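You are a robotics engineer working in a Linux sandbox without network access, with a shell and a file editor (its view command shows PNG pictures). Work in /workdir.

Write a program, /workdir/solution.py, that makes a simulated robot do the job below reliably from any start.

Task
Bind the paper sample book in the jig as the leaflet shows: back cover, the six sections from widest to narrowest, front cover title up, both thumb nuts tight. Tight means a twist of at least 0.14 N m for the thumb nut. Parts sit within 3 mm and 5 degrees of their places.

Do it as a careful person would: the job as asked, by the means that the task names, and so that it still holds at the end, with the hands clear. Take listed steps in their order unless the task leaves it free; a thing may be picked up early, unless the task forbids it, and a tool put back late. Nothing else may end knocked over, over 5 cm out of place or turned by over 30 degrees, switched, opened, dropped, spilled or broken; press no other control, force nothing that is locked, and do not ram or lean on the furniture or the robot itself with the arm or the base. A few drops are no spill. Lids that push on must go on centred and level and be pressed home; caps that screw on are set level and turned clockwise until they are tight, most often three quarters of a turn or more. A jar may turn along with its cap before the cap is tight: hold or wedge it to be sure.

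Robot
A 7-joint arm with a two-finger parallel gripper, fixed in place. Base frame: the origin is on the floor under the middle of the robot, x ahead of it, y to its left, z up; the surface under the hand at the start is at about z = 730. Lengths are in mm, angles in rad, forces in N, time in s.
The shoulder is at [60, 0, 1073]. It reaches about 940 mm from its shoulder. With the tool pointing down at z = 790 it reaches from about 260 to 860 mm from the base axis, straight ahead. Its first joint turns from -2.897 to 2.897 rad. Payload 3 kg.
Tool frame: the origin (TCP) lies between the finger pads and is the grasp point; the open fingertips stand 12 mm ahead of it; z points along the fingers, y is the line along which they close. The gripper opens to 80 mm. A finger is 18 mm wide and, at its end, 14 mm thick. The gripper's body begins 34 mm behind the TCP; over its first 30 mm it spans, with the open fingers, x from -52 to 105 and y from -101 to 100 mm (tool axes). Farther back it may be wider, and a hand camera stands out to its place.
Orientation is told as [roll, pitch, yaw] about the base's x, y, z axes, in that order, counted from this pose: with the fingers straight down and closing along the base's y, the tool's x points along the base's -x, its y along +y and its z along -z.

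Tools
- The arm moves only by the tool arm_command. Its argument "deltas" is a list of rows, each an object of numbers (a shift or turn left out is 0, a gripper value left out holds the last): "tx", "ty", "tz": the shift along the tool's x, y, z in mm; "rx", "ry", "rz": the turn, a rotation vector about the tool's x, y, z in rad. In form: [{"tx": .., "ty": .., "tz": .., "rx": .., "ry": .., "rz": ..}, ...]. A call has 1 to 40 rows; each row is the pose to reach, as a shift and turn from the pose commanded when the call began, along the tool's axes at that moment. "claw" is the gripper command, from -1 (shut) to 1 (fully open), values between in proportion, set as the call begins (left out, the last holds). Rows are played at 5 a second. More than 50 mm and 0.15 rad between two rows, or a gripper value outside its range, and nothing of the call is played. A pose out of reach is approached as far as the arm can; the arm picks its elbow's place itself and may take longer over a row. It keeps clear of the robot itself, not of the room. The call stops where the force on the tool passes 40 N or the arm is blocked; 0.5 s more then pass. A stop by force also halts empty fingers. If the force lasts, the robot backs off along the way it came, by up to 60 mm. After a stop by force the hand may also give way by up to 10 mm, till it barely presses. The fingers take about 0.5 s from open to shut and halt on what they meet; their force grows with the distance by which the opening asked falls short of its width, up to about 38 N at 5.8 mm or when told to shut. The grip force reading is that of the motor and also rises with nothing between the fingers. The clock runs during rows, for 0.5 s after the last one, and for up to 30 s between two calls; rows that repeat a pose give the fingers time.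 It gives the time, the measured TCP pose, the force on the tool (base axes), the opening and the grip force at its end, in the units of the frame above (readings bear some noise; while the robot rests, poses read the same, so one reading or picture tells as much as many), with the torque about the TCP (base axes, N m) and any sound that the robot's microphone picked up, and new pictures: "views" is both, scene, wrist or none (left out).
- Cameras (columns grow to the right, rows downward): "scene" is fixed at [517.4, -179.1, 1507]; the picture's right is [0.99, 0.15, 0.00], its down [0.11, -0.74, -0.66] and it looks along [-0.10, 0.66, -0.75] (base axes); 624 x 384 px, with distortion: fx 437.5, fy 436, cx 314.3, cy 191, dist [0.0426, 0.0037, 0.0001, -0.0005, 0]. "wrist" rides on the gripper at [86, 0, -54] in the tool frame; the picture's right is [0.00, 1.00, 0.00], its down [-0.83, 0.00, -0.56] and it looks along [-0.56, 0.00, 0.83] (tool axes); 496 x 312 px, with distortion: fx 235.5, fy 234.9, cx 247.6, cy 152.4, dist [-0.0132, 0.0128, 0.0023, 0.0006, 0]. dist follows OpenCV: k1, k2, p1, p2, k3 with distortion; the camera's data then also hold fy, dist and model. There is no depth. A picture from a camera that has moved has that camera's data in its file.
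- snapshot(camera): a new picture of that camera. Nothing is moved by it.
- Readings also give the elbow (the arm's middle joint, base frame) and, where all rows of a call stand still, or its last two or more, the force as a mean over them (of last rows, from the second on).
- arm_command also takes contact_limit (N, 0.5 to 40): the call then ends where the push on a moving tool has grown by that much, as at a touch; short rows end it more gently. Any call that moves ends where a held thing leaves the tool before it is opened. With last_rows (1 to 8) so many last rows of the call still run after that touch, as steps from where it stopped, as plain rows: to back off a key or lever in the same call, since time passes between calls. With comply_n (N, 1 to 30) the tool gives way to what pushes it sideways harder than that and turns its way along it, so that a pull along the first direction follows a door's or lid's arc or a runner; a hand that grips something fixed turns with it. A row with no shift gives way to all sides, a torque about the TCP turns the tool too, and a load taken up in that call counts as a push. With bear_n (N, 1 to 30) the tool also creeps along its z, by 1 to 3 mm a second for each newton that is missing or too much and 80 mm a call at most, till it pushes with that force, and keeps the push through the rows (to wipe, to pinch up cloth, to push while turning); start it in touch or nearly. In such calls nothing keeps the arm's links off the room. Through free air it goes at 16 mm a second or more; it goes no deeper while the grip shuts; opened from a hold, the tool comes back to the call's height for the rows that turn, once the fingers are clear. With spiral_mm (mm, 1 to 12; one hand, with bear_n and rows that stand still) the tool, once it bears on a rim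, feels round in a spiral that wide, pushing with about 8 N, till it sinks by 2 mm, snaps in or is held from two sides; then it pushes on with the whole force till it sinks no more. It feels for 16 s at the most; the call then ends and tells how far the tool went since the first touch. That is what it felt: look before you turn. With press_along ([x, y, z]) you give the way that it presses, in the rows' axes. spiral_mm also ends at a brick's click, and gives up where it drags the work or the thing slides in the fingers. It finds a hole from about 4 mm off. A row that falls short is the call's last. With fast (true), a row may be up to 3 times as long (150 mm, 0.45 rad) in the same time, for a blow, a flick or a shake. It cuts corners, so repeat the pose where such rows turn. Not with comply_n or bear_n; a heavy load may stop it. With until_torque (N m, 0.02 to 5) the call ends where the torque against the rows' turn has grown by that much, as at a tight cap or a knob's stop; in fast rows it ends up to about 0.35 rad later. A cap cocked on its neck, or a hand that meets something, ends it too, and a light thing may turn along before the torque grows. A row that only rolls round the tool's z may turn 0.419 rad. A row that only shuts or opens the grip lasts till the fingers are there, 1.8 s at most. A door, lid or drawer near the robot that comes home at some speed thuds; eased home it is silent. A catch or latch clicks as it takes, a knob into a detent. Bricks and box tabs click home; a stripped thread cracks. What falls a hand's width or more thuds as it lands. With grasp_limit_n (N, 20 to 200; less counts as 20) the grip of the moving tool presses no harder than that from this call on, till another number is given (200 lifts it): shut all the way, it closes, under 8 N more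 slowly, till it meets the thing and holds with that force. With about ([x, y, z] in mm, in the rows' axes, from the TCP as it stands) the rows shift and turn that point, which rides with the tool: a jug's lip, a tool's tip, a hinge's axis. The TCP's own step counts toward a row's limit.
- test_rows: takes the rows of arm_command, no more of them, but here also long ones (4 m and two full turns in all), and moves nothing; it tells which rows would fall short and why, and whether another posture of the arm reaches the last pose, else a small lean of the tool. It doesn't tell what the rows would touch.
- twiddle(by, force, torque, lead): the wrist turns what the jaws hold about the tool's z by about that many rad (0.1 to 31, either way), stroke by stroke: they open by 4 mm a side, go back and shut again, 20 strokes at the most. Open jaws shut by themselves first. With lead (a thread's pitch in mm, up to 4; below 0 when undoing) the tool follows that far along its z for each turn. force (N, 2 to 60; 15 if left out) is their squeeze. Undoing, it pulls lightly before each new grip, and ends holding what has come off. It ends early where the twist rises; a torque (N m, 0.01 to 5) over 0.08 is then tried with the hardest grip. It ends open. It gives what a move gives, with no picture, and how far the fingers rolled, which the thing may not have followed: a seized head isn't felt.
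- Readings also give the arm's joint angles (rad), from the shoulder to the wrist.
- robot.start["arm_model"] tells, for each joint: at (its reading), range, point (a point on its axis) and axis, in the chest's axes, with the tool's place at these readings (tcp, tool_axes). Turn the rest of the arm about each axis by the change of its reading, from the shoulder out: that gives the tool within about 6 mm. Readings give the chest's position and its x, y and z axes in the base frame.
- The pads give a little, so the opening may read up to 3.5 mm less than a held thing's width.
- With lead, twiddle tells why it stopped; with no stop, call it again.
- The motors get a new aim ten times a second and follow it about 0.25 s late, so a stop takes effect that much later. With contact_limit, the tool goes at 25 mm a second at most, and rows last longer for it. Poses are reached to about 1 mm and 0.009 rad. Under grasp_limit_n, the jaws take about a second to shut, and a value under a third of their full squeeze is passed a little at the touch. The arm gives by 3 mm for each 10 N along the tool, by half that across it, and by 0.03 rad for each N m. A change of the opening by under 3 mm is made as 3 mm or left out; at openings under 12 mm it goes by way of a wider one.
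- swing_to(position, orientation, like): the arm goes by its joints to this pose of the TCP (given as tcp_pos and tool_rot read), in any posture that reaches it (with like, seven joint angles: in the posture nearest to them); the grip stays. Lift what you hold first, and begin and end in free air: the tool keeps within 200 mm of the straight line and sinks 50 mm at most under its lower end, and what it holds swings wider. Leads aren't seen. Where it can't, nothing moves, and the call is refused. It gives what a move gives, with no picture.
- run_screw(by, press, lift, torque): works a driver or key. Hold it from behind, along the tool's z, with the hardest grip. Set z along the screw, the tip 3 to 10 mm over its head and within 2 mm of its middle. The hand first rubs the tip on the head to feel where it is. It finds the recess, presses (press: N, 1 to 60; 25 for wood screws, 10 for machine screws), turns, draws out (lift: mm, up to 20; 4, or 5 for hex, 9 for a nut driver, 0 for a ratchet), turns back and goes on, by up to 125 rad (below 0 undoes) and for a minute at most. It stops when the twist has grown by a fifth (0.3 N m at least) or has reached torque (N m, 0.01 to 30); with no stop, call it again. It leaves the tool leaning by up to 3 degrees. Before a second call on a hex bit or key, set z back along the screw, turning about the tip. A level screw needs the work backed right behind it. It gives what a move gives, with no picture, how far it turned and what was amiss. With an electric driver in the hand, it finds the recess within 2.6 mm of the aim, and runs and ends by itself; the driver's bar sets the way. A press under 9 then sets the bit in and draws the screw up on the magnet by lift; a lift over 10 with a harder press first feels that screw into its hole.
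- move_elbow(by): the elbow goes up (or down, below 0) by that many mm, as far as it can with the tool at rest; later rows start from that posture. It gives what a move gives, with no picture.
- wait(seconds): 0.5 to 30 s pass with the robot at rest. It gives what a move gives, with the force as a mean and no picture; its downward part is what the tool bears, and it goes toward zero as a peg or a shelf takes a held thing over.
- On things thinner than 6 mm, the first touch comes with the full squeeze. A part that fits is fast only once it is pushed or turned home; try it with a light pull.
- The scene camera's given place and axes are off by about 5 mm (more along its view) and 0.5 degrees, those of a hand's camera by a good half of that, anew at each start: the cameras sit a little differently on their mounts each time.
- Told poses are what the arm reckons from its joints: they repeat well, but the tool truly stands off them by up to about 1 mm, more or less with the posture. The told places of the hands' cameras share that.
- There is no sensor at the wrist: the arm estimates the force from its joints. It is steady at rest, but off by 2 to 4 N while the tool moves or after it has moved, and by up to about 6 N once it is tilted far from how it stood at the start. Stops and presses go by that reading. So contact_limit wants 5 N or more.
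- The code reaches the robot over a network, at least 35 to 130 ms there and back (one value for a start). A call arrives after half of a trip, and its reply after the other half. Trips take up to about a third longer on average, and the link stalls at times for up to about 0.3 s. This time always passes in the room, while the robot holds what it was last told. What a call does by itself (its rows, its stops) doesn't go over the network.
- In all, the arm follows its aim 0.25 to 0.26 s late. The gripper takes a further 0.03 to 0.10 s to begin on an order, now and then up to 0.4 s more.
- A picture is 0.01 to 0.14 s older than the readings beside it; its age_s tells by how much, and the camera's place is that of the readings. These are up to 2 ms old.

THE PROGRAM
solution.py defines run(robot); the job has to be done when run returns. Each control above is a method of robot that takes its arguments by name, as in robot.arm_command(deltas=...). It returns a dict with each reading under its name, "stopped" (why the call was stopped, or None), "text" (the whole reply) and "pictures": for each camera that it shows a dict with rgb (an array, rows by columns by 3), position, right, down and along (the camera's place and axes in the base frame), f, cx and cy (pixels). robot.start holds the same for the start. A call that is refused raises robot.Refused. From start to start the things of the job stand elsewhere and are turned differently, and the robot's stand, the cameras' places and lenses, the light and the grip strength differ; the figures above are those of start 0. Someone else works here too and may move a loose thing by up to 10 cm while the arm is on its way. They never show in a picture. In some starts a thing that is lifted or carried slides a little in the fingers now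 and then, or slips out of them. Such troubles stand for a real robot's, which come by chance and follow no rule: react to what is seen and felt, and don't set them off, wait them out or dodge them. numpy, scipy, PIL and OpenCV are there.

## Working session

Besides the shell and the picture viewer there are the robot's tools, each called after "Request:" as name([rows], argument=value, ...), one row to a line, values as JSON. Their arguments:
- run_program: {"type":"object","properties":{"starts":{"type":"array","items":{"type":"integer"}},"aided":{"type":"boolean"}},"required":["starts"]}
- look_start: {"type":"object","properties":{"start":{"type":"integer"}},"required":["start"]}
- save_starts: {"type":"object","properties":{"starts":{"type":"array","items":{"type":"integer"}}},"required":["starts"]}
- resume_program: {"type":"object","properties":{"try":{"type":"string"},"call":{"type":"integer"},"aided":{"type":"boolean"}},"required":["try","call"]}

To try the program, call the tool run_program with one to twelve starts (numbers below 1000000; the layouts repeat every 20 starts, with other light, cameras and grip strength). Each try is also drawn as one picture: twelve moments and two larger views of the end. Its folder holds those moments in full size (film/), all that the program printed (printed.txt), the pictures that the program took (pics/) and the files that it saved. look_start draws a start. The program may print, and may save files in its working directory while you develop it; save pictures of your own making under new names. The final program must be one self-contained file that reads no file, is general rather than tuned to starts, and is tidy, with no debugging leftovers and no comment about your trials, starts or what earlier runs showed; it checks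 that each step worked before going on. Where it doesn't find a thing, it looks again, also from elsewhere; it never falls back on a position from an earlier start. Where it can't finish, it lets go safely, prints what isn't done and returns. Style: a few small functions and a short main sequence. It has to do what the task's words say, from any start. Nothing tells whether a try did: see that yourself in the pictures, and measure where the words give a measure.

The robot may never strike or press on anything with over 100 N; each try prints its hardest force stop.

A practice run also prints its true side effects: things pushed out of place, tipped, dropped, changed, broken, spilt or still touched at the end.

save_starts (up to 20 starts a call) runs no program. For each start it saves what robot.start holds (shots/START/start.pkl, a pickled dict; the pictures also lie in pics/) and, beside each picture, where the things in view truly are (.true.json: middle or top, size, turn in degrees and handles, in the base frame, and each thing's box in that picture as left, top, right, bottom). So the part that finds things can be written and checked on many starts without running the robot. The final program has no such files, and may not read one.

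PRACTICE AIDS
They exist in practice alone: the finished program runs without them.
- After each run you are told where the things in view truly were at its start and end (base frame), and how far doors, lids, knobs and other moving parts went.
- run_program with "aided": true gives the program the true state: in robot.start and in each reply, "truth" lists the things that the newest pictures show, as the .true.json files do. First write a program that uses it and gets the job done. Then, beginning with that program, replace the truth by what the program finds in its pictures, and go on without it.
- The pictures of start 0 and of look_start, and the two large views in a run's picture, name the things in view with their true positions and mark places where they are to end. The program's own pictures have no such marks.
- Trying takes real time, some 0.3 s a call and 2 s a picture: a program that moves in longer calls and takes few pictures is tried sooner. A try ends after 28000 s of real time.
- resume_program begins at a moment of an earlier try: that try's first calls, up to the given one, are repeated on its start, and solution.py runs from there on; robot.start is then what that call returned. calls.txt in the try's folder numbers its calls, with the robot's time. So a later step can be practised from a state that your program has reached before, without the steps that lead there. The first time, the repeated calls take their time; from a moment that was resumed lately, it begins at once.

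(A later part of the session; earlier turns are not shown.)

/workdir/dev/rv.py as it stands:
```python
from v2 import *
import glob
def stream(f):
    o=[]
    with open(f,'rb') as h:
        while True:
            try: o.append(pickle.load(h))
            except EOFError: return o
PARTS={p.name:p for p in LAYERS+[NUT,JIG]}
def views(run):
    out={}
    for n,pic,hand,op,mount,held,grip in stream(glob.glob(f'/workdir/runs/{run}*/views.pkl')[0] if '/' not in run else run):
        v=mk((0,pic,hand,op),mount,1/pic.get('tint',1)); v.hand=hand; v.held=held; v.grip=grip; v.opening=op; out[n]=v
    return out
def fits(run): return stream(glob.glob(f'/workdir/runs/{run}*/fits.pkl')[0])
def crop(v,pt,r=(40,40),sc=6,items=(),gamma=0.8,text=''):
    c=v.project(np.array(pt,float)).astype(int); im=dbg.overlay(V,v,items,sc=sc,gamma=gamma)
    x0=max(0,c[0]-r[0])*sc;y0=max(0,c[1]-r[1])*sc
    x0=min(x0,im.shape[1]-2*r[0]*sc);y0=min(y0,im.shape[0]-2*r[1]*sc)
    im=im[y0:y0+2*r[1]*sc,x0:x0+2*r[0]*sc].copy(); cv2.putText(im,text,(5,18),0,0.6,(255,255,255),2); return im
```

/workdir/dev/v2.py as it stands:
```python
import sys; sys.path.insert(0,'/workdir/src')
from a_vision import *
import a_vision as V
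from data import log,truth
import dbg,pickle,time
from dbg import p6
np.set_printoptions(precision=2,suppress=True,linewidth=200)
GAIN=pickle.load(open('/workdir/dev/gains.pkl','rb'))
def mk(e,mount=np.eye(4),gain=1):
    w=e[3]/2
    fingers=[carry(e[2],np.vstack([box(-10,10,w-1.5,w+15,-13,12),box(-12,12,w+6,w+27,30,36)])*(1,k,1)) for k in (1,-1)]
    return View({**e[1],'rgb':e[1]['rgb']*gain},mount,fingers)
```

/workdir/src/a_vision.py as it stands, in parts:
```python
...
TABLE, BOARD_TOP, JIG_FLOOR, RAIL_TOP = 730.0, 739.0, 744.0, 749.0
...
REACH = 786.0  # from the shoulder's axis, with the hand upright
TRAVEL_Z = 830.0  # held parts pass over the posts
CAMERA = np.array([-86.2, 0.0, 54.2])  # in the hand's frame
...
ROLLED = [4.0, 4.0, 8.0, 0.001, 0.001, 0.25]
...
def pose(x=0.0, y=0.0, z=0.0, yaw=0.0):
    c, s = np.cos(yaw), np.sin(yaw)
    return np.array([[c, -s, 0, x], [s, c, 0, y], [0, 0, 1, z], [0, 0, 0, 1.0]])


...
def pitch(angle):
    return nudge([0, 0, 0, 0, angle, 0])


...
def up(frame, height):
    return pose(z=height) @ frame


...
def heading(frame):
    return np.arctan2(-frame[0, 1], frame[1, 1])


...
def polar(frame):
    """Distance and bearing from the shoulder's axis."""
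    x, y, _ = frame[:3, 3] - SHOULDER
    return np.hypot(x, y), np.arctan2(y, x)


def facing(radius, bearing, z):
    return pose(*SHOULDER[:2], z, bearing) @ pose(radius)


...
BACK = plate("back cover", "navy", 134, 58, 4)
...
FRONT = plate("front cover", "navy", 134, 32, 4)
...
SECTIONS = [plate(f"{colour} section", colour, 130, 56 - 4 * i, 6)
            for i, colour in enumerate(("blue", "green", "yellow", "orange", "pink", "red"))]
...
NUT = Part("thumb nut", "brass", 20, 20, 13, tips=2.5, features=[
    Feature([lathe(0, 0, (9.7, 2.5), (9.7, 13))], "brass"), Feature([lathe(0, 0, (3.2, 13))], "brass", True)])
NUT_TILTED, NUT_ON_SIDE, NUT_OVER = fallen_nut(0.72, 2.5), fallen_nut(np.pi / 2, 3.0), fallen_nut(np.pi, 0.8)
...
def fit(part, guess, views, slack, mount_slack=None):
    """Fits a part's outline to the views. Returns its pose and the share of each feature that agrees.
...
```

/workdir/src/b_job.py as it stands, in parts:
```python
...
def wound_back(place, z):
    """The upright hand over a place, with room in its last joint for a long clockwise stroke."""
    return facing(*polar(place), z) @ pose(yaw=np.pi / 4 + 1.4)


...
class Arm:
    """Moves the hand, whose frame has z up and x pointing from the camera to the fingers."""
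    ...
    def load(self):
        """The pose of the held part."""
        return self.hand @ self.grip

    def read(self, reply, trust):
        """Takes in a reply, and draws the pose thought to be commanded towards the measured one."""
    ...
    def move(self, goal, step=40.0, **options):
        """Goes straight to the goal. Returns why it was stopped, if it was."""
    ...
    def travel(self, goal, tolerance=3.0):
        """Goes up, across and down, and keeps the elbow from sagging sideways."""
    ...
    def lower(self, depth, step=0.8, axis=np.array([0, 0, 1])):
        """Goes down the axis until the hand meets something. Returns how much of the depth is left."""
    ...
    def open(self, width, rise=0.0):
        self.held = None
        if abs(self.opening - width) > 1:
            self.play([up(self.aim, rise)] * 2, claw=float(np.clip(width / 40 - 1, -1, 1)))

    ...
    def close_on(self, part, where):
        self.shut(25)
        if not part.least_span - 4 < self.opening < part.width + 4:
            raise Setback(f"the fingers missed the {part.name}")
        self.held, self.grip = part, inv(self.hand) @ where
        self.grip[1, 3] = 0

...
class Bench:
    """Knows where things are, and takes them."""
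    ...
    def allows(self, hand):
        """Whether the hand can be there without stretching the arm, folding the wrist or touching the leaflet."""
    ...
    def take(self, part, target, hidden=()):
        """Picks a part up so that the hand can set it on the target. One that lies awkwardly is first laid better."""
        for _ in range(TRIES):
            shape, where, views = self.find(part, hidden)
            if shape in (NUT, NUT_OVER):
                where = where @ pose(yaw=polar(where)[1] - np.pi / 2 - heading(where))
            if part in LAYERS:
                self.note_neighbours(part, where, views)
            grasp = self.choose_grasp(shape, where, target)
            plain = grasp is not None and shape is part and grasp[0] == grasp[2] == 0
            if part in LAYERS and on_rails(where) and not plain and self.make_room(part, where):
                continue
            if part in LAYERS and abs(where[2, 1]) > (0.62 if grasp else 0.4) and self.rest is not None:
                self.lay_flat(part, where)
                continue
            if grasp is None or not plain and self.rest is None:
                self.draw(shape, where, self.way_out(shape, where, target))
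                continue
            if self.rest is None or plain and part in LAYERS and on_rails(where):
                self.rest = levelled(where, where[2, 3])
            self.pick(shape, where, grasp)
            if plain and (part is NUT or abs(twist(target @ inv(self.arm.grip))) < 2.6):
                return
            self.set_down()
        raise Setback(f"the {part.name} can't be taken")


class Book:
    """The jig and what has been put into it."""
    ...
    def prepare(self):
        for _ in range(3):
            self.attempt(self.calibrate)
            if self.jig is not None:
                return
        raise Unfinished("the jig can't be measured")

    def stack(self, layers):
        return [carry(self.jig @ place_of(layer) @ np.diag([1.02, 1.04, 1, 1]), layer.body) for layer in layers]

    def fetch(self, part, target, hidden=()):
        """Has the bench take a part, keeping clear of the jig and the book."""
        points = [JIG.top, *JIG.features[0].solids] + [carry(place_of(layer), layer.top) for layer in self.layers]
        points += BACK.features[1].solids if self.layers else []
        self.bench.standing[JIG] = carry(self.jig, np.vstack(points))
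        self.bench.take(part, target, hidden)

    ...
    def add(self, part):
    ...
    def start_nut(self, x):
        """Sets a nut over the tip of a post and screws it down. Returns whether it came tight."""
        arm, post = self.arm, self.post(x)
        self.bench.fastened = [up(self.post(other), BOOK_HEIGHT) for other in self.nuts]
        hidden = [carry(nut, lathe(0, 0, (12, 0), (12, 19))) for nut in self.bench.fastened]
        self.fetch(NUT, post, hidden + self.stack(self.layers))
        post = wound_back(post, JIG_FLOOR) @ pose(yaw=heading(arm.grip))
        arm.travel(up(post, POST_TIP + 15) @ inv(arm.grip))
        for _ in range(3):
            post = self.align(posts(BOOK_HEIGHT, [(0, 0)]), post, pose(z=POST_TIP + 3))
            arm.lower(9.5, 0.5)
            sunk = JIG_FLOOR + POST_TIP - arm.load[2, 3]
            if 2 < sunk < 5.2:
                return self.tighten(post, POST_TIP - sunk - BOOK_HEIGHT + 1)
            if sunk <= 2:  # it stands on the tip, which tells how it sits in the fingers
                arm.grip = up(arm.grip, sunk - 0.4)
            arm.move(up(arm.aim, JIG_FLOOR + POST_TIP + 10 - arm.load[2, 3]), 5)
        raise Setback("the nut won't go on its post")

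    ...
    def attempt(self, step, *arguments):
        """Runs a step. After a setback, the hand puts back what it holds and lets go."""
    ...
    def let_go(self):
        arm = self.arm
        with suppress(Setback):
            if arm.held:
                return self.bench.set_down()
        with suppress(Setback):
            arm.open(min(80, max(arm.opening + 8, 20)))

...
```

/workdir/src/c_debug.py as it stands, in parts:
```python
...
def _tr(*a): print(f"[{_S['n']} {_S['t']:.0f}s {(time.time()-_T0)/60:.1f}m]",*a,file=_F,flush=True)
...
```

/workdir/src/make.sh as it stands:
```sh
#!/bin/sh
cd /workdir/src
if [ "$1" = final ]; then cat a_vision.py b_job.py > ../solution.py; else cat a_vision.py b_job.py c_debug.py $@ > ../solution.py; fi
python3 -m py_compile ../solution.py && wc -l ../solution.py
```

View /workdir/v/n317.png

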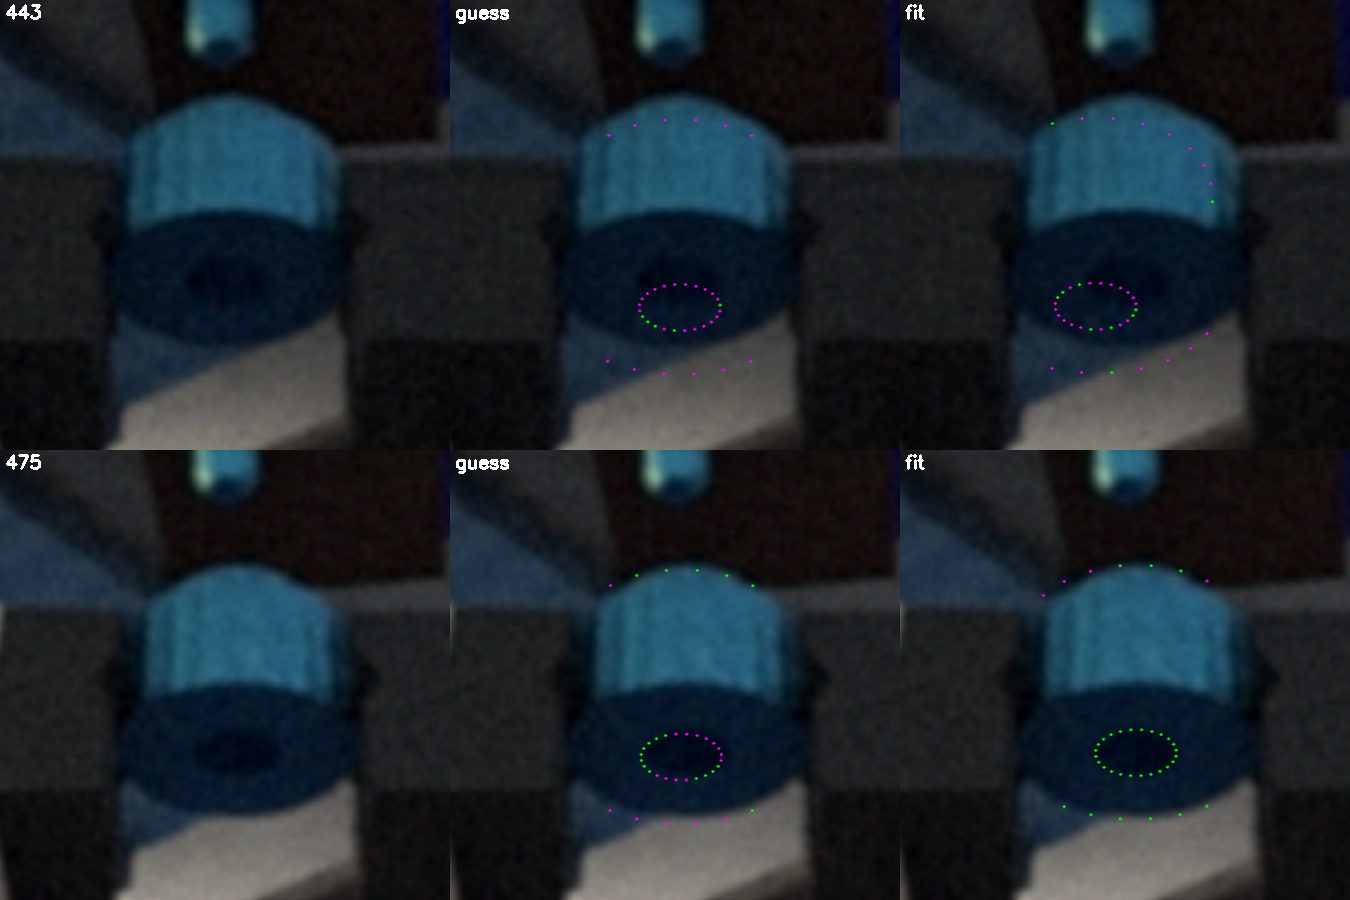

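```bash
cd /workdir/src; python3 - <<'E'
s=open('b_job.py').read()
def rep(a,b):
    global s
    assert s.count(a)==1,(a,s.count(a)); s=s.replace(a,b)
rep('''        post = wound_back(post, JIG_FLOOR) @ pose(yaw=heading(arm.grip))
''','''        arm.grip = arm.grip @ pose(yaw=-heading(arm.grip))  # a round nut can take the hand's axes
        post = wound_back(post, JIG_FLOOR)
''')
rep('''part.least_span - 4 < self.opening < part.width + 4''','''part.least_span - 4 < self.opening < part.width + 2''')
rep('''        """Picks a part up so that the hand can set it on the target. One that lies awkwardly is first laid better."""
''','''        """Picks a part up so that the hand can set it on the target. One that lies awkwardly is first laid better."""
        if part is NUT:
            self.rest = min(self.slots.values(), key=lambda slot: abs(polar(slot)[0] - EASY_REACH))
''')
rep('''        with suppress(Setback):
            arm.open(min(80''','''        with suppress(Setback):
            if arm.held:
                arm.lower(arm.load[2, 3] - TABLE, 3)
            arm.open(min(80''')
open('b_job.py','w').write(s)
s=open('a_vision.py').read()
rep('''TRAVEL_Z = 830.0''','''EASY_REACH = 560.0  # leaves the hand free to lean
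TRAVEL_Z = 830.0''')
open('a_vision.py','w').write(s)
E
cat > nuttest2.py <<'E'
def _nutrun(robot):
    arm=Arm(robot); bench=Bench(arm); book=Book(arm,bench); rng=np.random.default_rng()
    book.prepare()
    order=[BACK,SECTIONS[0],SECTIONS[3],FRONT]
    global place_of
    place_of=lambda p: pose(0,(BACK.width-p.width)/2,sum(l.height for l in order[:order.index(p)]))
    for p in order: book.add(p)
    _tr('SLOTS',{l.name:round(polar(s)[0]) for l,s in bench.slots.items()})
    bench.slots={l:s for l,s in bench.slots.items() if l in (SECTIONS[3],FRONT,BACK)}
    t0=time.time(); n=0
    def take():
        book.fetch(NUT,book.post(-40),book.stack(book.layers)); return True
    while time.time()-t0<38*60:
        for _ in range(6):
            ok=book.attempt(take)
            if ok: break
        t=[x for x in _S['truth'] if 'nut' in x['name']]
        _tr('RESULT',n,ok,[(x['centre'],x['tilt']) for x in t]); n+=1
        if not ok: return
        def drop():
            a=arm.load[:2,3]; b=book.post(-40)[:2,3]; k=rng.choice([0,0,rng.uniform(0,1)])
            spot=pose(*(a+k*(b-a)),TRAVEL_Z)
            for _ in range(50):
                hand=facing(*polar(spot),TRAVEL_Z)@pose(yaw=rng.uniform(-1.2,2.6))@pitch(rng.uniform(-.4,.85))
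                if bench.allows(hand): break
            else: hand=facing(*polar(spot),TRAVEL_Z)
            arm.travel(hand,8)
            if k==0: arm.move(up(arm.aim,-rng.uniform(0,30)),10)
            _tr('DROP',p6(arm.load)); arm.open(28)
        book.attempt(drop)
def _run(robot):
    try: _nutrun(robot)
    except (Unfinished,Setback) as e: print('Stopped',e)
E
./make.sh nuttest2.py
```

```text
1396 ../solution.py
```

Request:
run_program(starts=[407,402,410,411,417,406,409,414], aided=true)

```text
start 407: the program ran to its end; ended at 1101 s after 582 calls; force stops 0; side effects: none; picture: runs/027_start407/film.png
truly, at the start (base frame, mm): binding jig middle [495.0, 537.0, 739.0], turned -45.0 degrees; back cover middle [251.0, 623.0, 775.0], turned -37.0 degrees; blue paper section middle [694.0, 391.0, 752.0], turned -49.0 degrees; green paper section middle [391.0, 812.0, 752.0], turned -37.0 degrees; yellow paper section middle [302.0, 691.0, 752.0], turned -37.0 degrees; orange paper section middle [583.0, 295.0, 752.0], turned -49.0 degrees; pink paper section middle [754.0, 443.0, 752.0], turned -49.0 degrees; red paper section middle [346.0, 751.0, 752.0], turned -37.0 degrees; front cover middle [636.0, 341.0, 751.0], turned -49.0 degrees; thumb nut middle [386.0, 643.0, 745.0], turned -37.0 degrees; thumb nut middle [590.0, 428.0, 745.0], turned -49.0 degrees; left paper board middle [337.0, 704.0, 739.0], turned -37.0 degrees
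truly, at the end (base frame, mm): 
Setback: the fingers can't get down beside the thumb nut

start 402: the program ran to its end; ended at 1339 s after 654 calls; force stops 0; side effects: none; picture: runs/027_start402/film.png
truly, at the start (base frame, mm): binding jig middle [495.0, 537.0, 739.0], turned -45.0 degrees; back cover middle [226.0, 655.0, 775.0], turned -54.0 degrees; blue paper section middle [692.0, 362.0, 752.0], turned -50.0 degrees; green paper section middle [417.0, 792.0, 752.0], turned -54.0 degrees; yellow paper section middle [295.0, 704.0, 752.0], turned -54.0 degrees; orange paper section middle [580.0, 268.0, 752.0], turned -50.0 degrees; pink paper section middle [754.0, 413.0, 752.0], turned -50.0 degrees; red paper section middle [355.0, 747.0, 752.0], turned -54.0 degrees; front cover middle [634.0, 313.0, 751.0], turned -50.0 degrees; thumb nut middle [373.0, 633.0, 745.0], turned -85.0 degrees; thumb nut middle [589.0, 401.0, 745.0], turned -50.0 degrees; right paper board middle [654.0, 356.0, 739.0], turned -50.0 degrees
truly, at the end (base frame, mm): binding jig middle [495.0, 537.0, 739.0], turned -45.0 degrees; back cover middle [495.0, 537.0, 770.0], turned -45.0 degrees; blue paper section middle [495.0, 537.0, 751.0], turned -45.0 degrees; yellow paper section middle [295.0, 704.0, 752.0], turned -54.0 degrees; orange paper section middle [500.0, 542.0, 757.0], turned -45.0 degrees; pink paper section middle [754.0, 413.0, 752.0], turned -50.0 degrees; front cover middle [505.0, 546.0, 762.0], turned -45.0 degrees; thumb nut middle [509.0, 525.0, 770.0], turned -140.0 degrees; right paper board middle [654.0, 354.0, 739.0], turned -50.0 degrees; left paper board middle [332.0, 706.0, 739.0], turned -54.0 degrees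; sample book leaflet middle [696.0, 739.0, 863.0], turned -45.0 degrees
Setback: the front cover slipped out of the fingers
Setback: the thumb nut slipped out of the fingers
Setback: the thumb nut slipped out of the fingers
Setback: the thumb nut slipped out of the fingers

start 410: the program ran to its end; ended at 1137 s after 647 calls; force stops 0; side effects: sb nut right on the floor; picture: runs/027_start410/film.png
truly, at the start (base frame, mm): binding jig middle [573.0, -402.0, 739.0], turned 121.0 degrees; back cover middle [641.0, -157.0, 775.0], turned -136.0 degrees; blue paper section middle [386.0, -623.0, 752.0], turned -144.0 degrees; green paper section middle [804.0, -327.0, 752.0], turned -136.0 degrees; yellow paper section middle [700.0, -218.0, 752.0], turned -136.0 degrees; orange paper section middle [301.0, -504.0, 752.0], turned -144.0 degrees; pink paper section middle [432.0, -688.0, 752.0], turned -144.0 degrees; red paper section middle [751.0, -272.0, 752.0], turned -136.0 degrees; front cover middle [342.0, -561.0, 751.0], turned -144.0 degrees; thumb nut middle [638.0, -293.0, 745.0], turned -136.0 degrees; thumb nut middle [433.0, -523.0, 745.0], turned -144.0 degrees
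truly, at the end (base frame, mm): binding jig middle [573.0, -402.0, 739.0], turned 121.0 degrees; yellow paper section middle [700.0, -218.0, 752.0], turned -136.0 degrees; pink paper section middle [432.0, -688.0, 752.0], turned -144.0 degrees; red paper section middle [751.0, -272.0, 752.0], turned -136.0 degrees; thumb nut middle [301.0, -525.0, 745.0], turned -50.0 degrees; right paper board middle [382.0, -583.0, 739.0], turned -144.0 degrees; sample book leaflet middle [739.0, -626.0, 863.0], turned -135.0 degrees
Setback: the thumb nut slipped out of the fingers

start 411: the program ran to its end; ended at 1396 s after 731 calls; force stops 0; side effects: none; picture: runs/027_start411/film.png
truly, at the start (base frame, mm): binding jig middle [389.0, 573.0, 739.0], turned -45.0 degrees; back cover middle [123.0, 660.0, 775.0], turned -36.0 degrees; blue paper section middle [615.0, 380.0, 752.0], turned -54.0 degrees; green paper section middle [262.0, 850.0, 752.0], turned -36.0 degrees; yellow paper section middle [173.0, 729.0, 752.0], turned -36.0 degrees; orange paper section middle [498.0, 294.0, 752.0], turned -54.0 degrees; pink paper section middle [680.0, 428.0, 752.0], turned -54.0 degrees; red paper section middle [217.0, 788.0, 752.0], turned -36.0 degrees; front cover middle [554.0, 335.0, 751.0], turned -54.0 degrees; thumb nut middle [258.0, 681.0, 745.0], turned -36.0 degrees; thumb nut middle [515.0, 425.0, 745.0], turned -54.0 degrees; left paper board middle [208.0, 742.0, 739.0], turned -36.0 degrees
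truly, at the end (base frame, mm): binding jig middle [389.0, 573.0, 739.0], turned -45.0 degrees; back cover middle [389.0, 573.0, 770.0], turned -45.0 degrees; blue paper section middle [390.0, 574.0, 751.0], turned -45.0 degrees; green paper section middle [262.0, 850.0, 752.0], turned -36.0 degrees; yellow paper section middle [173.0, 729.0, 752.0], turned -36.0 degrees; orange paper section middle [394.0, 578.0, 757.0], turned -45.0 degrees; pink paper section middle [680.0, 428.0, 752.0], turned -54.0 degrees; red paper section middle [217.0, 788.0, 752.0], turned -36.0 degrees; front cover middle [398.0, 582.0, 762.0], turned -45.0 degrees; thumb nut middle [445.0, 419.0, 740.0], turned 21.0 degrees; right paper board middle [576.0, 376.0, 739.0], turned -54.0 degrees; sample book leaflet middle [596.0, 768.0, 863.0], turned -44.0 degrees; left paper board middle [208.0, 742.0, 739.0], turned -36.0 degrees
Setback: the blue section slipped out of the fingers
Setback: the thumb nut slipped out of the fingers
Setback: the thumb nut slipped out of the fingers
Setback: the thumb nut slipped out of the fingers

start 417: the program ran to its end; ended at 1564 s after 774 calls; force stops 0; side effects: none; picture: runs/027_start417/film.png
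truly, at the start (base frame, mm): binding jig middle [367.0, 439.0, 739.0], turned -168.0 degrees; back cover middle [131.0, 518.0, 775.0], turned -44.0 degrees; blue paper section middle [583.0, 273.0, 752.0], turned -63.0 degrees; green paper section middle [295.0, 686.0, 752.0], turned -44.0 degrees; yellow paper section middle [190.0, 579.0, 752.0], turned -44.0 degrees; orange paper section middle [453.0, 206.0, 752.0], turned -63.0 degrees; pink paper section middle [654.0, 309.0, 752.0], turned -63.0 degrees; red paper section middle [242.0, 632.0, 752.0], turned -44.0 degrees; front cover middle [515.0, 238.0, 751.0], turned -63.0 degrees; thumb nut middle [266.0, 520.0, 745.0], turned -44.0 degrees; thumb nut middle [491.0, 334.0, 745.0], turned -63.0 degrees; right paper board middle [543.0, 275.0, 739.0], turned -63.0 degrees
truly, at the end (base frame, mm): binding jig middle [367.0, 439.0, 739.0], turned -168.0 degrees; green paper section middle [292.0, 689.0, 752.0], turned -45.0 degrees; yellow paper section middle [186.0, 572.0, 752.0], turned -44.0 degrees; pink paper section middle [655.0, 311.0, 752.0], turned -61.0 degrees; red paper section middle [238.0, 635.0, 752.0], turned -45.0 degrees; thumb nut middle [137.0, 517.0, 745.0], turned -52.0 degrees; thumb nut middle [165.0, 507.0, 749.0], turned -137.0 degrees; left paper board middle [222.0, 591.0, 739.0], turned -45.0 degrees
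Setback: the fingers missed the thumb nut
Setback: the fingers missed the thumb nut
Setback: the fingers can't get down beside the thumb nut
Setback: the fingers can't get down beside the thumb nut
Setback: the fingers can't get down beside the thumb nut
Setback: the fingers can't get down beside the thumb nut
Setback: the fingers can't get down beside the thumb nut

start 406: the program ran to its end; ended at 1454 s after 697 calls; force stops 0; side effects: none; picture: runs/027_start406/film.png
truly, at the start (base frame, mm): binding jig middle [570.0, 105.0, 739.0], turned 36.0 degrees; back cover middle [453.0, 392.0, 775.0], turned -92.0 degrees; blue paper section middle [599.0, -156.0, 752.0], turned -103.0 degrees; green paper section middle [687.0, 382.0, 752.0], turned -92.0 degrees; yellow paper section middle [538.0, 388.0, 752.0], turned -92.0 degrees; orange paper section middle [457.0, -124.0, 752.0], turned -103.0 degrees; pink paper section middle [677.0, -174.0, 752.0], turned -103.0 degrees; red paper section middle [612.0, 385.0, 752.0], turned -92.0 degrees; front cover middle [525.0, -139.0, 751.0], turned -103.0 degrees; thumb nut middle [544.0, 292.0, 745.0], turned -92.0 degrees; thumb nut middle [567.0, -50.0, 745.0], turned -103.0 degrees; left paper board middle [568.0, 367.0, 739.0], turned -92.0 degrees
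truly, at the end (base frame, mm): binding jig middle [570.0, 105.0, 739.0], turned 36.0 degrees; back cover middle [570.0, 105.0, 770.0], turned -144.0 degrees; blue paper section middle [570.0, 105.0, 751.0], turned -144.0 degrees; green paper section middle [687.0, 381.0, 752.0], turned -92.0 degrees; yellow paper section middle [538.0, 388.0, 752.0], turned -92.0 degrees; orange paper section middle [573.0, 100.0, 757.0], turned -144.0 degrees; pink paper section middle [677.0, -174.0, 752.0], turned -103.0 degrees; red paper section middle [611.0, 385.0, 752.0], turned -92.0 degrees; front cover middle [577.0, 95.0, 762.0], turned -144.0 degrees; thumb nut middle [557.0, 200.0, 740.0], turned 46.0 degrees; thumb nut middle [407.0, 399.0, 736.0], turned -69.0 degrees; left paper board middle [568.0, 367.0, 739.0], turned -92.0 degrees; sample book leaflet middle [863.0, 139.0, 863.0], turned -89.0 degrees; right paper board middle [570.0, -129.0, 739.0], turned -103.0 degrees
Setback: the thumb nut slipped out of the fingers
Setback: the thumb nut slipped out of the fingers
Setback: the fingers can't get down beside the thumb nut

start 409: the program ran to its end; ended at 1433 s after 785 calls; force stops 0; side effects: sb nut right on the floor; picture: runs/027_start409/film.png
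truly, at the start (base frame, mm): binding jig middle [354.0, 608.0, 739.0], turned -45.0 degrees; back cover middle [89.0, 702.0, 775.0], turned -53.0 degrees; blue paper section middle [580.0, 426.0, 752.0], turned -32.0 degrees; green paper section middle [276.0, 845.0, 752.0], turned -53.0 degrees; yellow paper section middle [157.0, 754.0, 752.0], turned -53.0 degrees; orange paper section middle [502.0, 302.0, 752.0], turned -32.0 degrees; pink paper section middle [623.0, 493.0, 752.0], turned -32.0 degrees; red paper section middle [216.0, 799.0, 752.0], turned -53.0 degrees; front cover middle [539.0, 361.0, 751.0], turned -32.0 degrees; thumb nut middle [224.0, 684.0, 745.0], turned -53.0 degrees; thumb nut middle [470.0, 432.0, 745.0], turned -32.0 degrees
truly, at the end (base frame, mm): binding jig middle [354.0, 608.0, 739.0], turned -45.0 degrees; back cover middle [354.0, 608.0, 770.0], turned -45.0 degrees; blue paper section middle [355.0, 609.0, 751.0], turned -45.0 degrees; green paper section middle [276.0, 845.0, 752.0], turned -53.0 degrees; yellow paper section middle [157.0, 754.0, 752.0], turned -53.0 degrees; orange paper section middle [360.0, 613.0, 757.0], turned -44.0 degrees; pink paper section middle [625.0, 495.0, 752.0], turned -33.0 degrees; red paper section middle [216.0, 799.0, 752.0], turned -53.0 degrees; front cover middle [364.0, 618.0, 762.0], turned -45.0 degrees; thumb nut middle [497.0, 296.0, 745.0], turned 174.0 degrees; right paper board middle [546.0, 411.0, 739.0], turned -33.0 degrees; sample book leaflet middle [628.0, 725.0, 863.0], turned -45.0 degrees
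Setback: the thumb nut slipped out of the fingers
Setback: the thumb nut can't be seen where it should be
Setback: the thumb nut can't be seen where it should be
Setback: the thumb nut can't be seen where it should be
Setback: the thumb nut can't be seen where it should be
Setback: the thumb nut can't be seen where it should be
Setback: the thumb nut can't be seen where it should be

start 414: the program ran to its end; ended at 1541 s after 853 calls; force stops 0; side effects: none; picture: runs/027_start414/film.png
truly, at the start (base frame, mm): binding jig middle [297.0, 569.0, 739.0], turned 134.0 degrees; back cover middle [54.0, 660.0, 775.0], turned -45.0 degrees; blue paper section middle [513.0, 404.0, 752.0], turned -60.0 degrees; green paper section middle [219.0, 826.0, 752.0], turned -45.0 degrees; yellow paper section middle [114.0, 720.0, 752.0], turned -45.0 degrees; orange paper section middle [386.0, 331.0, 752.0], turned -60.0 degrees; pink paper section middle [582.0, 444.0, 752.0], turned -60.0 degrees; red paper section middle [166.0, 772.0, 752.0], turned -45.0 degrees; front cover middle [447.0, 366.0, 751.0], turned -60.0 degrees; thumb nut middle [189.0, 660.0, 745.0], turned -45.0 degrees; thumb nut middle [418.0, 460.0, 745.0], turned -60.0 degrees; right paper board middle [473.0, 404.0, 739.0], turned -60.0 degrees
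truly, at the end (base frame, mm): binding jig middle [297.0, 569.0, 739.0], turned 134.0 degrees; back cover middle [297.0, 568.0, 770.0], turned -46.0 degrees; blue paper section middle [297.0, 568.0, 751.0], turned -46.0 degrees; green paper section middle [219.0, 826.0, 752.0], turned -45.0 degrees; yellow paper section middle [118.0, 725.0, 752.0], turned -46.0 degrees; orange paper section middle [302.0, 572.0, 757.0], turned -46.0 degrees; pink paper section middle [584.0, 447.0, 752.0], turned -60.0 degrees; red paper section middle [166.0, 772.0, 752.0], turned -45.0 degrees; front cover middle [306.0, 577.0, 762.0], turned -47.0 degrees; thumb nut middle [476.0, 342.0, 745.0], turned 11.0 degrees; thumb nut middle [291.0, 593.0, 770.0], turned 81.0 degrees; right paper board middle [476.0, 408.0, 739.0], turned -60.0 degrees; sample book leaflet middle [466.0, 819.0, 863.0], turned -43.0 degrees
Setback: the back cover slipped out of the fingers
Setback: the thumb nut slipped out of the fingers
Setback: the fingers can't get down beside the thumb nut
Setback: the thumb nut can't be seen where it should be
```

```bash
cd /workdir/src; ./make.sh final; cd ../runs; for s in 407 402 410 411 417 406 409 414; do echo "== $s"; grep -h "SLOTS" 027_start$s/trace.txt | cut -c1-220; n=$(grep -n "SLOTS" 027_start$s/trace.txt | head -1 | cut -d: -f1); sed -n "$n,\$p" 027_start$s/trace.txt | python3 -c "
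import sys,re
o=[]
for l in sys.stdin:
    t=l.split('] ',1)[1].strip(); n=l[1:].split()[0]
    if t.startswith('-> find'): m=t.split(); o.append('f%s@%d'%(m[4],round(float(m[7]))))
    elif t.startswith('RESULT'): o.append('R'+t.split()[2][0]+'('+n+')\n')
    elif t.startswith('draw'): o.append('draw')
    elif t.startswith('set_down'): o.append('set')
    elif t.startswith('overview'): o.append('ov')
    elif t.startswith('!! in take'): o.append('!'+t[11:].replace('the ','').replace('thumb nut','').replace(' ','_')[:22])
    elif 'out of reach' in t and 'EXTRA' in t: o.append('oor')
    elif 'heard' in t: o.append('THUD')
print(' '.join(o))"; done
```

```text
1276 ../solution.py
== 407
[209 289s 15.6m] SLOTS {'back cover': 652, 'yellow section': 733, 'red section': 803, 'blue section': 744, 'pink section': 823, 'front cover': 669, 'orange section': 601}
f0@739 RT(224)
 f2@729 !fingers_can't_get_down f2@729 draw f2@730 set f2@738 set f0@739 RT(376)
 f0@739 RT(394)
 f3@739 set f3@738 set f2@739 set f0@739 RT(519)
 f0@739 RT(539)
 f0@739 RT(558)
 f0@739 RT(578)

== 402
[186 252s 13.1m] SLOTS {'back cover': 676, 'yellow section': 743, 'red section': 804, 'blue section': 729, 'pink section': 808, 'front cover': 654, 'orange section': 586}
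f0@739 RT(200)
 f2@738 set f0@739 RT(258)
 f0@739 RT(277)
 f3@738 set !_slipped_out_of_finger f3@739 set !_slipped_out_of_finger f3@738 set f3@738 set f2@738 set f0@739 RT(463)
 f3@738 set f3@738 set f2@739 set !_slipped_out_of_finger f3@738 set f2@739 set f0@739 RT(651)

== 410
[223 279s 15.4m] SLOTS {'back cover': 601, 'yellow section': 676, 'red section': 742, 'blue section': 702, 'pink section': 781, 'front cover': 627, 'orange section': 558}
f0@739 RT(237)
 f0@730 set f0@739 RT(277)
 f3@739 set f3@738 set !_slipped_out_of_finger THUD f0@739 RT(401)
 f0@730 RT(420)
 f0@730 RT(440)
 f0@730 RT(460)
 f3@730 set f0@739 RT(516)
 f0@741 set f3@738 set f2@739 set f0@739 RT(643)

== 411
[240 336s 16.9m] SLOTS {'back cover': 662, 'yellow section': 737, 'red section': 803, 'blue section': 673, 'pink section': 753, 'front cover': 597, 'orange section': 527}
f0@739 RT(254)
 THUD f2@730 set !_slipped_out_of_finger f0@739 RT(306)
 f2@739 set f0@739 RT(360)
 f3@739 set !_slipped_out_of_finger f3@739 set f3@739 set f2@739 set f0@739 RT(517)
 f0@739 RT(536)
 f2@730 draw f2@730 set !_slipped_out_of_finger f3@739 set f3@739 set f2@739 set f0@740 RT(728)

== 417
[246 355s 18.3m] SLOTS {'back cover': 523, 'yellow section': 594, 'red section': 658, 'blue section': 590, 'pink section': 670, 'front cover': 513, 'orange section': 443}
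f0@739 RT(261)
 f2@739 draw f2@739 draw f2@739 !fingers_missed_ f2@739 !fingers_missed_ f2@739 draw f2@739 draw f2@739 set f0@739 RT(499)
 f0@739 !fingers_can't_get_down f0@739 RT(535)
 f0@740 RT(555)
 f2@739 !fingers_can't_get_down f2@739 !fingers_can't_get_down f2@738 !fingers_can't_get_down f2@739 draw f2@739 !fingers_can't_get_down f2@739 set f0@739 RT(770)

== 406
[217 274s 15.1m] SLOTS {'back cover': 554, 'yellow section': 615, 'red section': 672, 'blue section': 560, 'pink section': 640, 'front cover': 485, 'orange section': 415}
f0@739 RT(231)
 f2@739 set !_slipped_out_of_finger f3@738 set f0@739 RT(318)
 f3@729 set !_slipped_out_of_finger f3@729 set f3@738 set f2@739 set f2@739 set f2@739 set f0@742 !fingers_can't_get_down f0@741 set f2@739 set f3@739 set f0@739 RT(694)

== 409
[219 285s 15.4m] SLOTS {'back cover': 703, 'yellow section': 760, 'red section': 814, 'blue section': 672, 'orange section': 535, 'pink section': 749, 'front cover': 600}
f0@739 RT(234)
 f1@739 set f0@740 RT(289)
 f0@730 RT(309)
 f0@730 RT(329)
 THUD f0@739 RT(366)
 f0@745 set f0@739 RT(408)
 f0@730 RT(426)
 f0@730 RT(446)
 f0@730 RT(466)
 f3@730 set f0@738 RT(532)
 f2@730 set f0@739 RT(586)
 f3@739 set f3@739 !_can't_be_seen_where_i f3@739 !_can't_be_seen_where_i f3@739 !_can't_be_seen_where_i f3@739 !_can't_be_seen_where_i f3@739 !_can't_be_seen_where_i f3@739 !_can't_be_seen_where_i RN(785)

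== 414
[250 333s 17.3m] SLOTS {'back cover': 660, 'yellow section': 722, 'red section': 780, 'blue section': 607, 'pink section': 685, 'front cover': 532, 'orange section': 464}
f0@739 RT(264)
 f0@739 RT(283)
 f2@739 set f0@740 RT(339)
 f0@731 set f0@739 RT(379)
 f3@739 set !_slipped_out_of_finger f0@739 RT(430)
 f2@739 set f0@739 RT(487)
 f0@740 RT(505)
 f3@730 set f3@738 set f2@739 set f0@739 RT(629)
 f3@739 !fingers_can't_get_down f3@739 set f3@738 set f2@739 !_can't_be_seen_where_i f2@739 set f2@739 set f0@740 RT(849)
```

```bash
cd /workdir/runs; awk -F'[][ ]' '$2>=586 && $2<=700' 027_start409/trace.txt | grep -v "recognise" | grep -v "TRUE .*section\|TRUE .*cover\|ELBOW" | cut -c1-170 | head -40; echo; grep -B4 "!! in pick the thumb nut can't" 027_start414/trace.txt | cut -c1-170; cd ../dev; cat > t6.py <<'E'
from rv import *
import sys
rows=[]
for run in ('027_start409','027_start414'):
  vs=views(run); fs=fits(run); k=0
  for ns,name,guess,w,s,hid in fs:
    if name=='thumb nut' and len(ns)==1 and (s.min()<0.3 or s.mean()<0.5) and k<2:
        v=vs[ns[0]]; print(run,ns,s,v.opening); k+=1
        P=NUT_OVER if len(s)==2 else NUT_ON_SIDE
        rows.append(np.hstack([crop(v,guess[:3,3]+(0,0,6),(45,35),5,[],1.0,str(ns[0])),crop(v,guess[:3,3]+(0,0,6),(45,35),5,[(P,guess)],1.0,'guess'),crop(v,guess[:3,3]+(0,0,6),(45,35),5,[(P,w)],1.0,'fit')]))
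cv2.imwrite('/workdir/v/n409.png',np.vstack(rows))
E
python3 t6.py
```

```text
[586 933s 47.4m]   -> close_on thumb nut 18.7 [0.09 0.00 -15.06 r-0.28 p-0.12 y-134.67]
[586 933s 47.4m] RESULT 10 True [([505.0, 306.0, 745.0], 0), ([793.0, 170.0, 6.0], 0)]
[589 937s 47.6m] DROP [508.92 310.87 798.26 r14.80 p14.54 y-74.33]
[590 938s 47.6m] take thumb nut
[590 938s 47.6m] find thumb nut
[595 944s 47.8m]     TRUE thumb nut (524.0, 345.0, 745.0) -158.0 180
[598 946s 48.0m] look_around
[611 972s 49.1m]   -> find thumb nut 3 [524.70 344.86 738.82 r-0.00 p0.00 y-6.63]
[611 972s 49.1m] pick thumb nut
[617 1003s 49.9m]   fit thumb nut [524.80 344.87 738.82 r-0.00 p0.00 y-53.42] d [ 0.06  0.08  0.    0.    0.   -0.  ] [0.74 0.42]
[619 1007s 50.0m]   -> lower 16 2 left -0.2 z 751.9
[620 1008s 50.0m]   -> close_on thumb nut 19.1 [0.36 0.00 -13.18 r-0.00 p-0.16 y-135.12]
[620 1008s 50.0m] set_down
[624 1017s 50.5m] STOP arm_command row 17: touch r [505.5, 308.1, 755.1] [0.8, -0.8, 1.0] 19.1
[625 1018s 50.6m] STOP arm_command row 3: touch ro [505.4, 308.1, 755.1] [-0.2, -0.9, 1.3] 19.1
[625 1018s 50.6m]   -> lower 34 2 left 7.4 z 755.1
[626 1019s 50.6m] find thumb nut
[631 1026s 50.8m]     TRUE thumb nut (497.0, 296.0, 745.0) 174.0 180
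[631 1026s 50.8m]     TRUE thumb nut (793.0, 170.0, 6.0) 53.0 0
[634 1028s 51.0m] look_around
[646 1053s 52.6m]   -> find thumb nut 3 [496.90 296.43 738.61 r0.00 p0.00 y0.11]
[646 1053s 52.6m]   grasp [ 0.   -1.16 -0.42]
[646 1053s 52.6m] pick thumb nut
[651 1092s 53.5m]   fit thumb nut [497.25 296.84 738.62 r-0.00 p0.00 y-55.84] d [-0.14  0.52  0.01  0.    0.   -0.  ] [0.9  0.21]
[651 1092s 53.5m]   !! in pick the thumb nut can't be seen where it should be
[651 1092s 53.5m]   !! in take the thumb nut can't be seen where it should be
[651 1092s 53.5m] let_go
[652 1093s 53.6m] take thumb nut
[652 1093s 53.6m] find thumb nut
[660 1100s 53.9m] look_around
[672 1125s 55.2m]   -> find thumb nut 3 [497.04 296.60 738.55 r-0.00 p0.00 y-0.51]
[672 1125s 55.2m]   grasp [ 0.   -1.16 -0.42]
[672 1125s 55.2m] pick thumb nut
[678 1160s 56.1m]   fit thumb nut [496.92 296.42 738.55 r-0.00 p0.00 y-55.84] d [ 0.08 -0.2  -0.    0.    0.    0.  ] [0.9  0.21]
[678 1160s 56.1m]   !! in pick the thumb nut can't be seen where it should be
[678 1160s 56.1m]   !! in take the thumb nut can't be seen where it should be
[678 1160s 56.1m] let_go
[679 1161s 56.2m] take thumb nut
[679 1161s 56.2m] find thumb nut
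[687 1169s 56.6m] look_around

[757 1326s 61.9m] pick thumb nut
[762 1356s 62.9m]     TRUE thumb nut (499.0, 418.0, 749.0) -57.0 90
[762 1356s 62.9m]     TRUE thumb nut (291.0, 593.0, 770.0) 81.0 0
[762 1356s 62.9m]   fit thumb nut [446.98 369.63 738.77 r0.00 p0.00 y27.92] d [ 1.14 -0.23  0.01  0.    0.   -0.  ] [0.11]
[762 1356s 62.9m]   !! in pick the thumb nut can't be seen where it should be
027_start409 [651] [0.9  0.21] 31.9
027_start409 [678] [0.9  0.21] 32.2
027_start414 [762] [0.11] 31.6
```

View /workdir/v/n409.png

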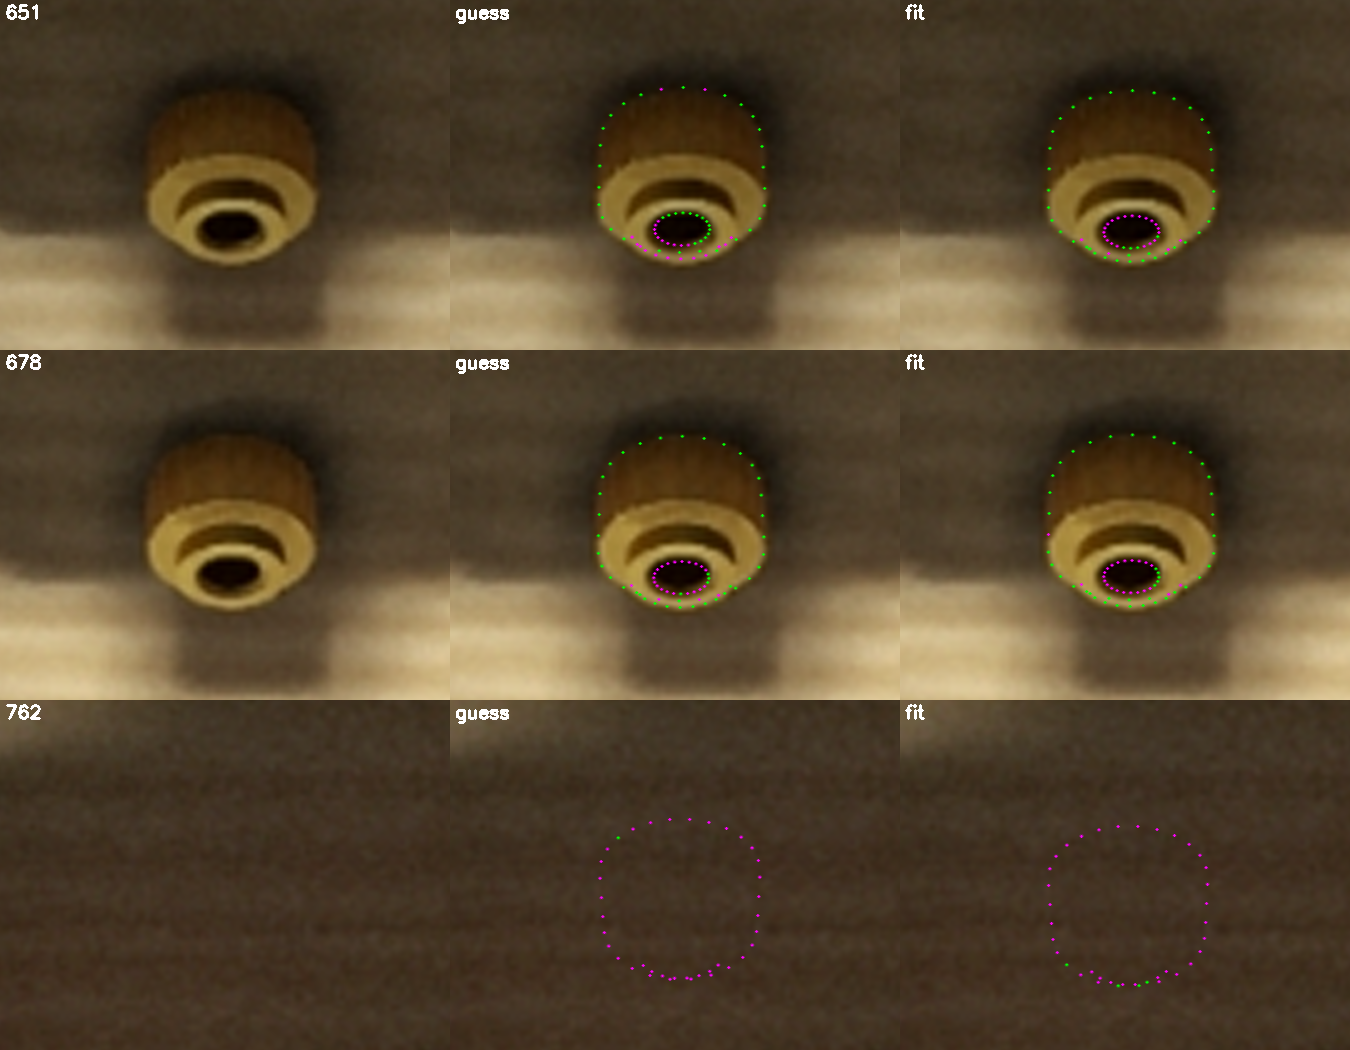

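```bash
cd /workdir/dev; cat > t7.py <<'E'
from rv import *
import re,copy
res={r:[] for r in (3.2,3.5,3.7,3.9,4.1)}
for s in (407,402,410,411,406,409,414):
    run=f'027_start{s}'; vs=views(run)
    for l in open(f'/workdir/runs/{run}/trace.txt'):
        m=re.match(r'\[(\d+) .*-> find thumb nut 3 \[(\S+) (\S+) (\S+)',l)
        if not m: continue
        n=int(m[1]); g=pose(*map(float,m.groups()[1:]))
        ks=sorted(k for k in vs if k<=n)[-6:]; nxt=min(k for k in vs if k>n)
        for r in res:
            P=copy.deepcopy(NUT_OVER); h=P.features[1].solids[0]; c=h.mean(0); P.features[1].solids[0]=c+(h-c)*r/3.2
            w,a=fit(P,g,[vs[k] for k in ks],ROLLED); w2,b=fit(P,w,[vs[nxt]],[2.5,2.5,0.2,.001,.001,.001])
            res[r].append(np.r_[a,b,w[2,3]%9-1 if 0 else min(w[2,3]-739,w[2,3]-730,key=abs)])
for r,v in res.items(): v=np.array(v); print(r,len(v),v.mean(0),v.min(0))
E
python3 t7.py
```

```text
3.2 37 [ 0.8   0.88  0.8   0.67 -0.45] [ 0.65  0.76  0.49  0.17 -0.85]
3.5 37 [ 0.81  0.91  0.79  0.84 -0.41] [ 0.63  0.82  0.49  0.42 -0.76]
3.7 37 [ 0.82  0.89  0.81  0.83 -0.34] [ 0.64  0.74  0.63  0.54 -0.76]
3.9 37 [ 0.83  0.85  0.85  0.8  -0.19] [ 0.64  0.75  0.62  0.46 -0.63]
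4.1 37 [0.84 0.83 0.86 0.81 0.02] [ 0.71  0.67  0.62  0.54 -0.31]
```

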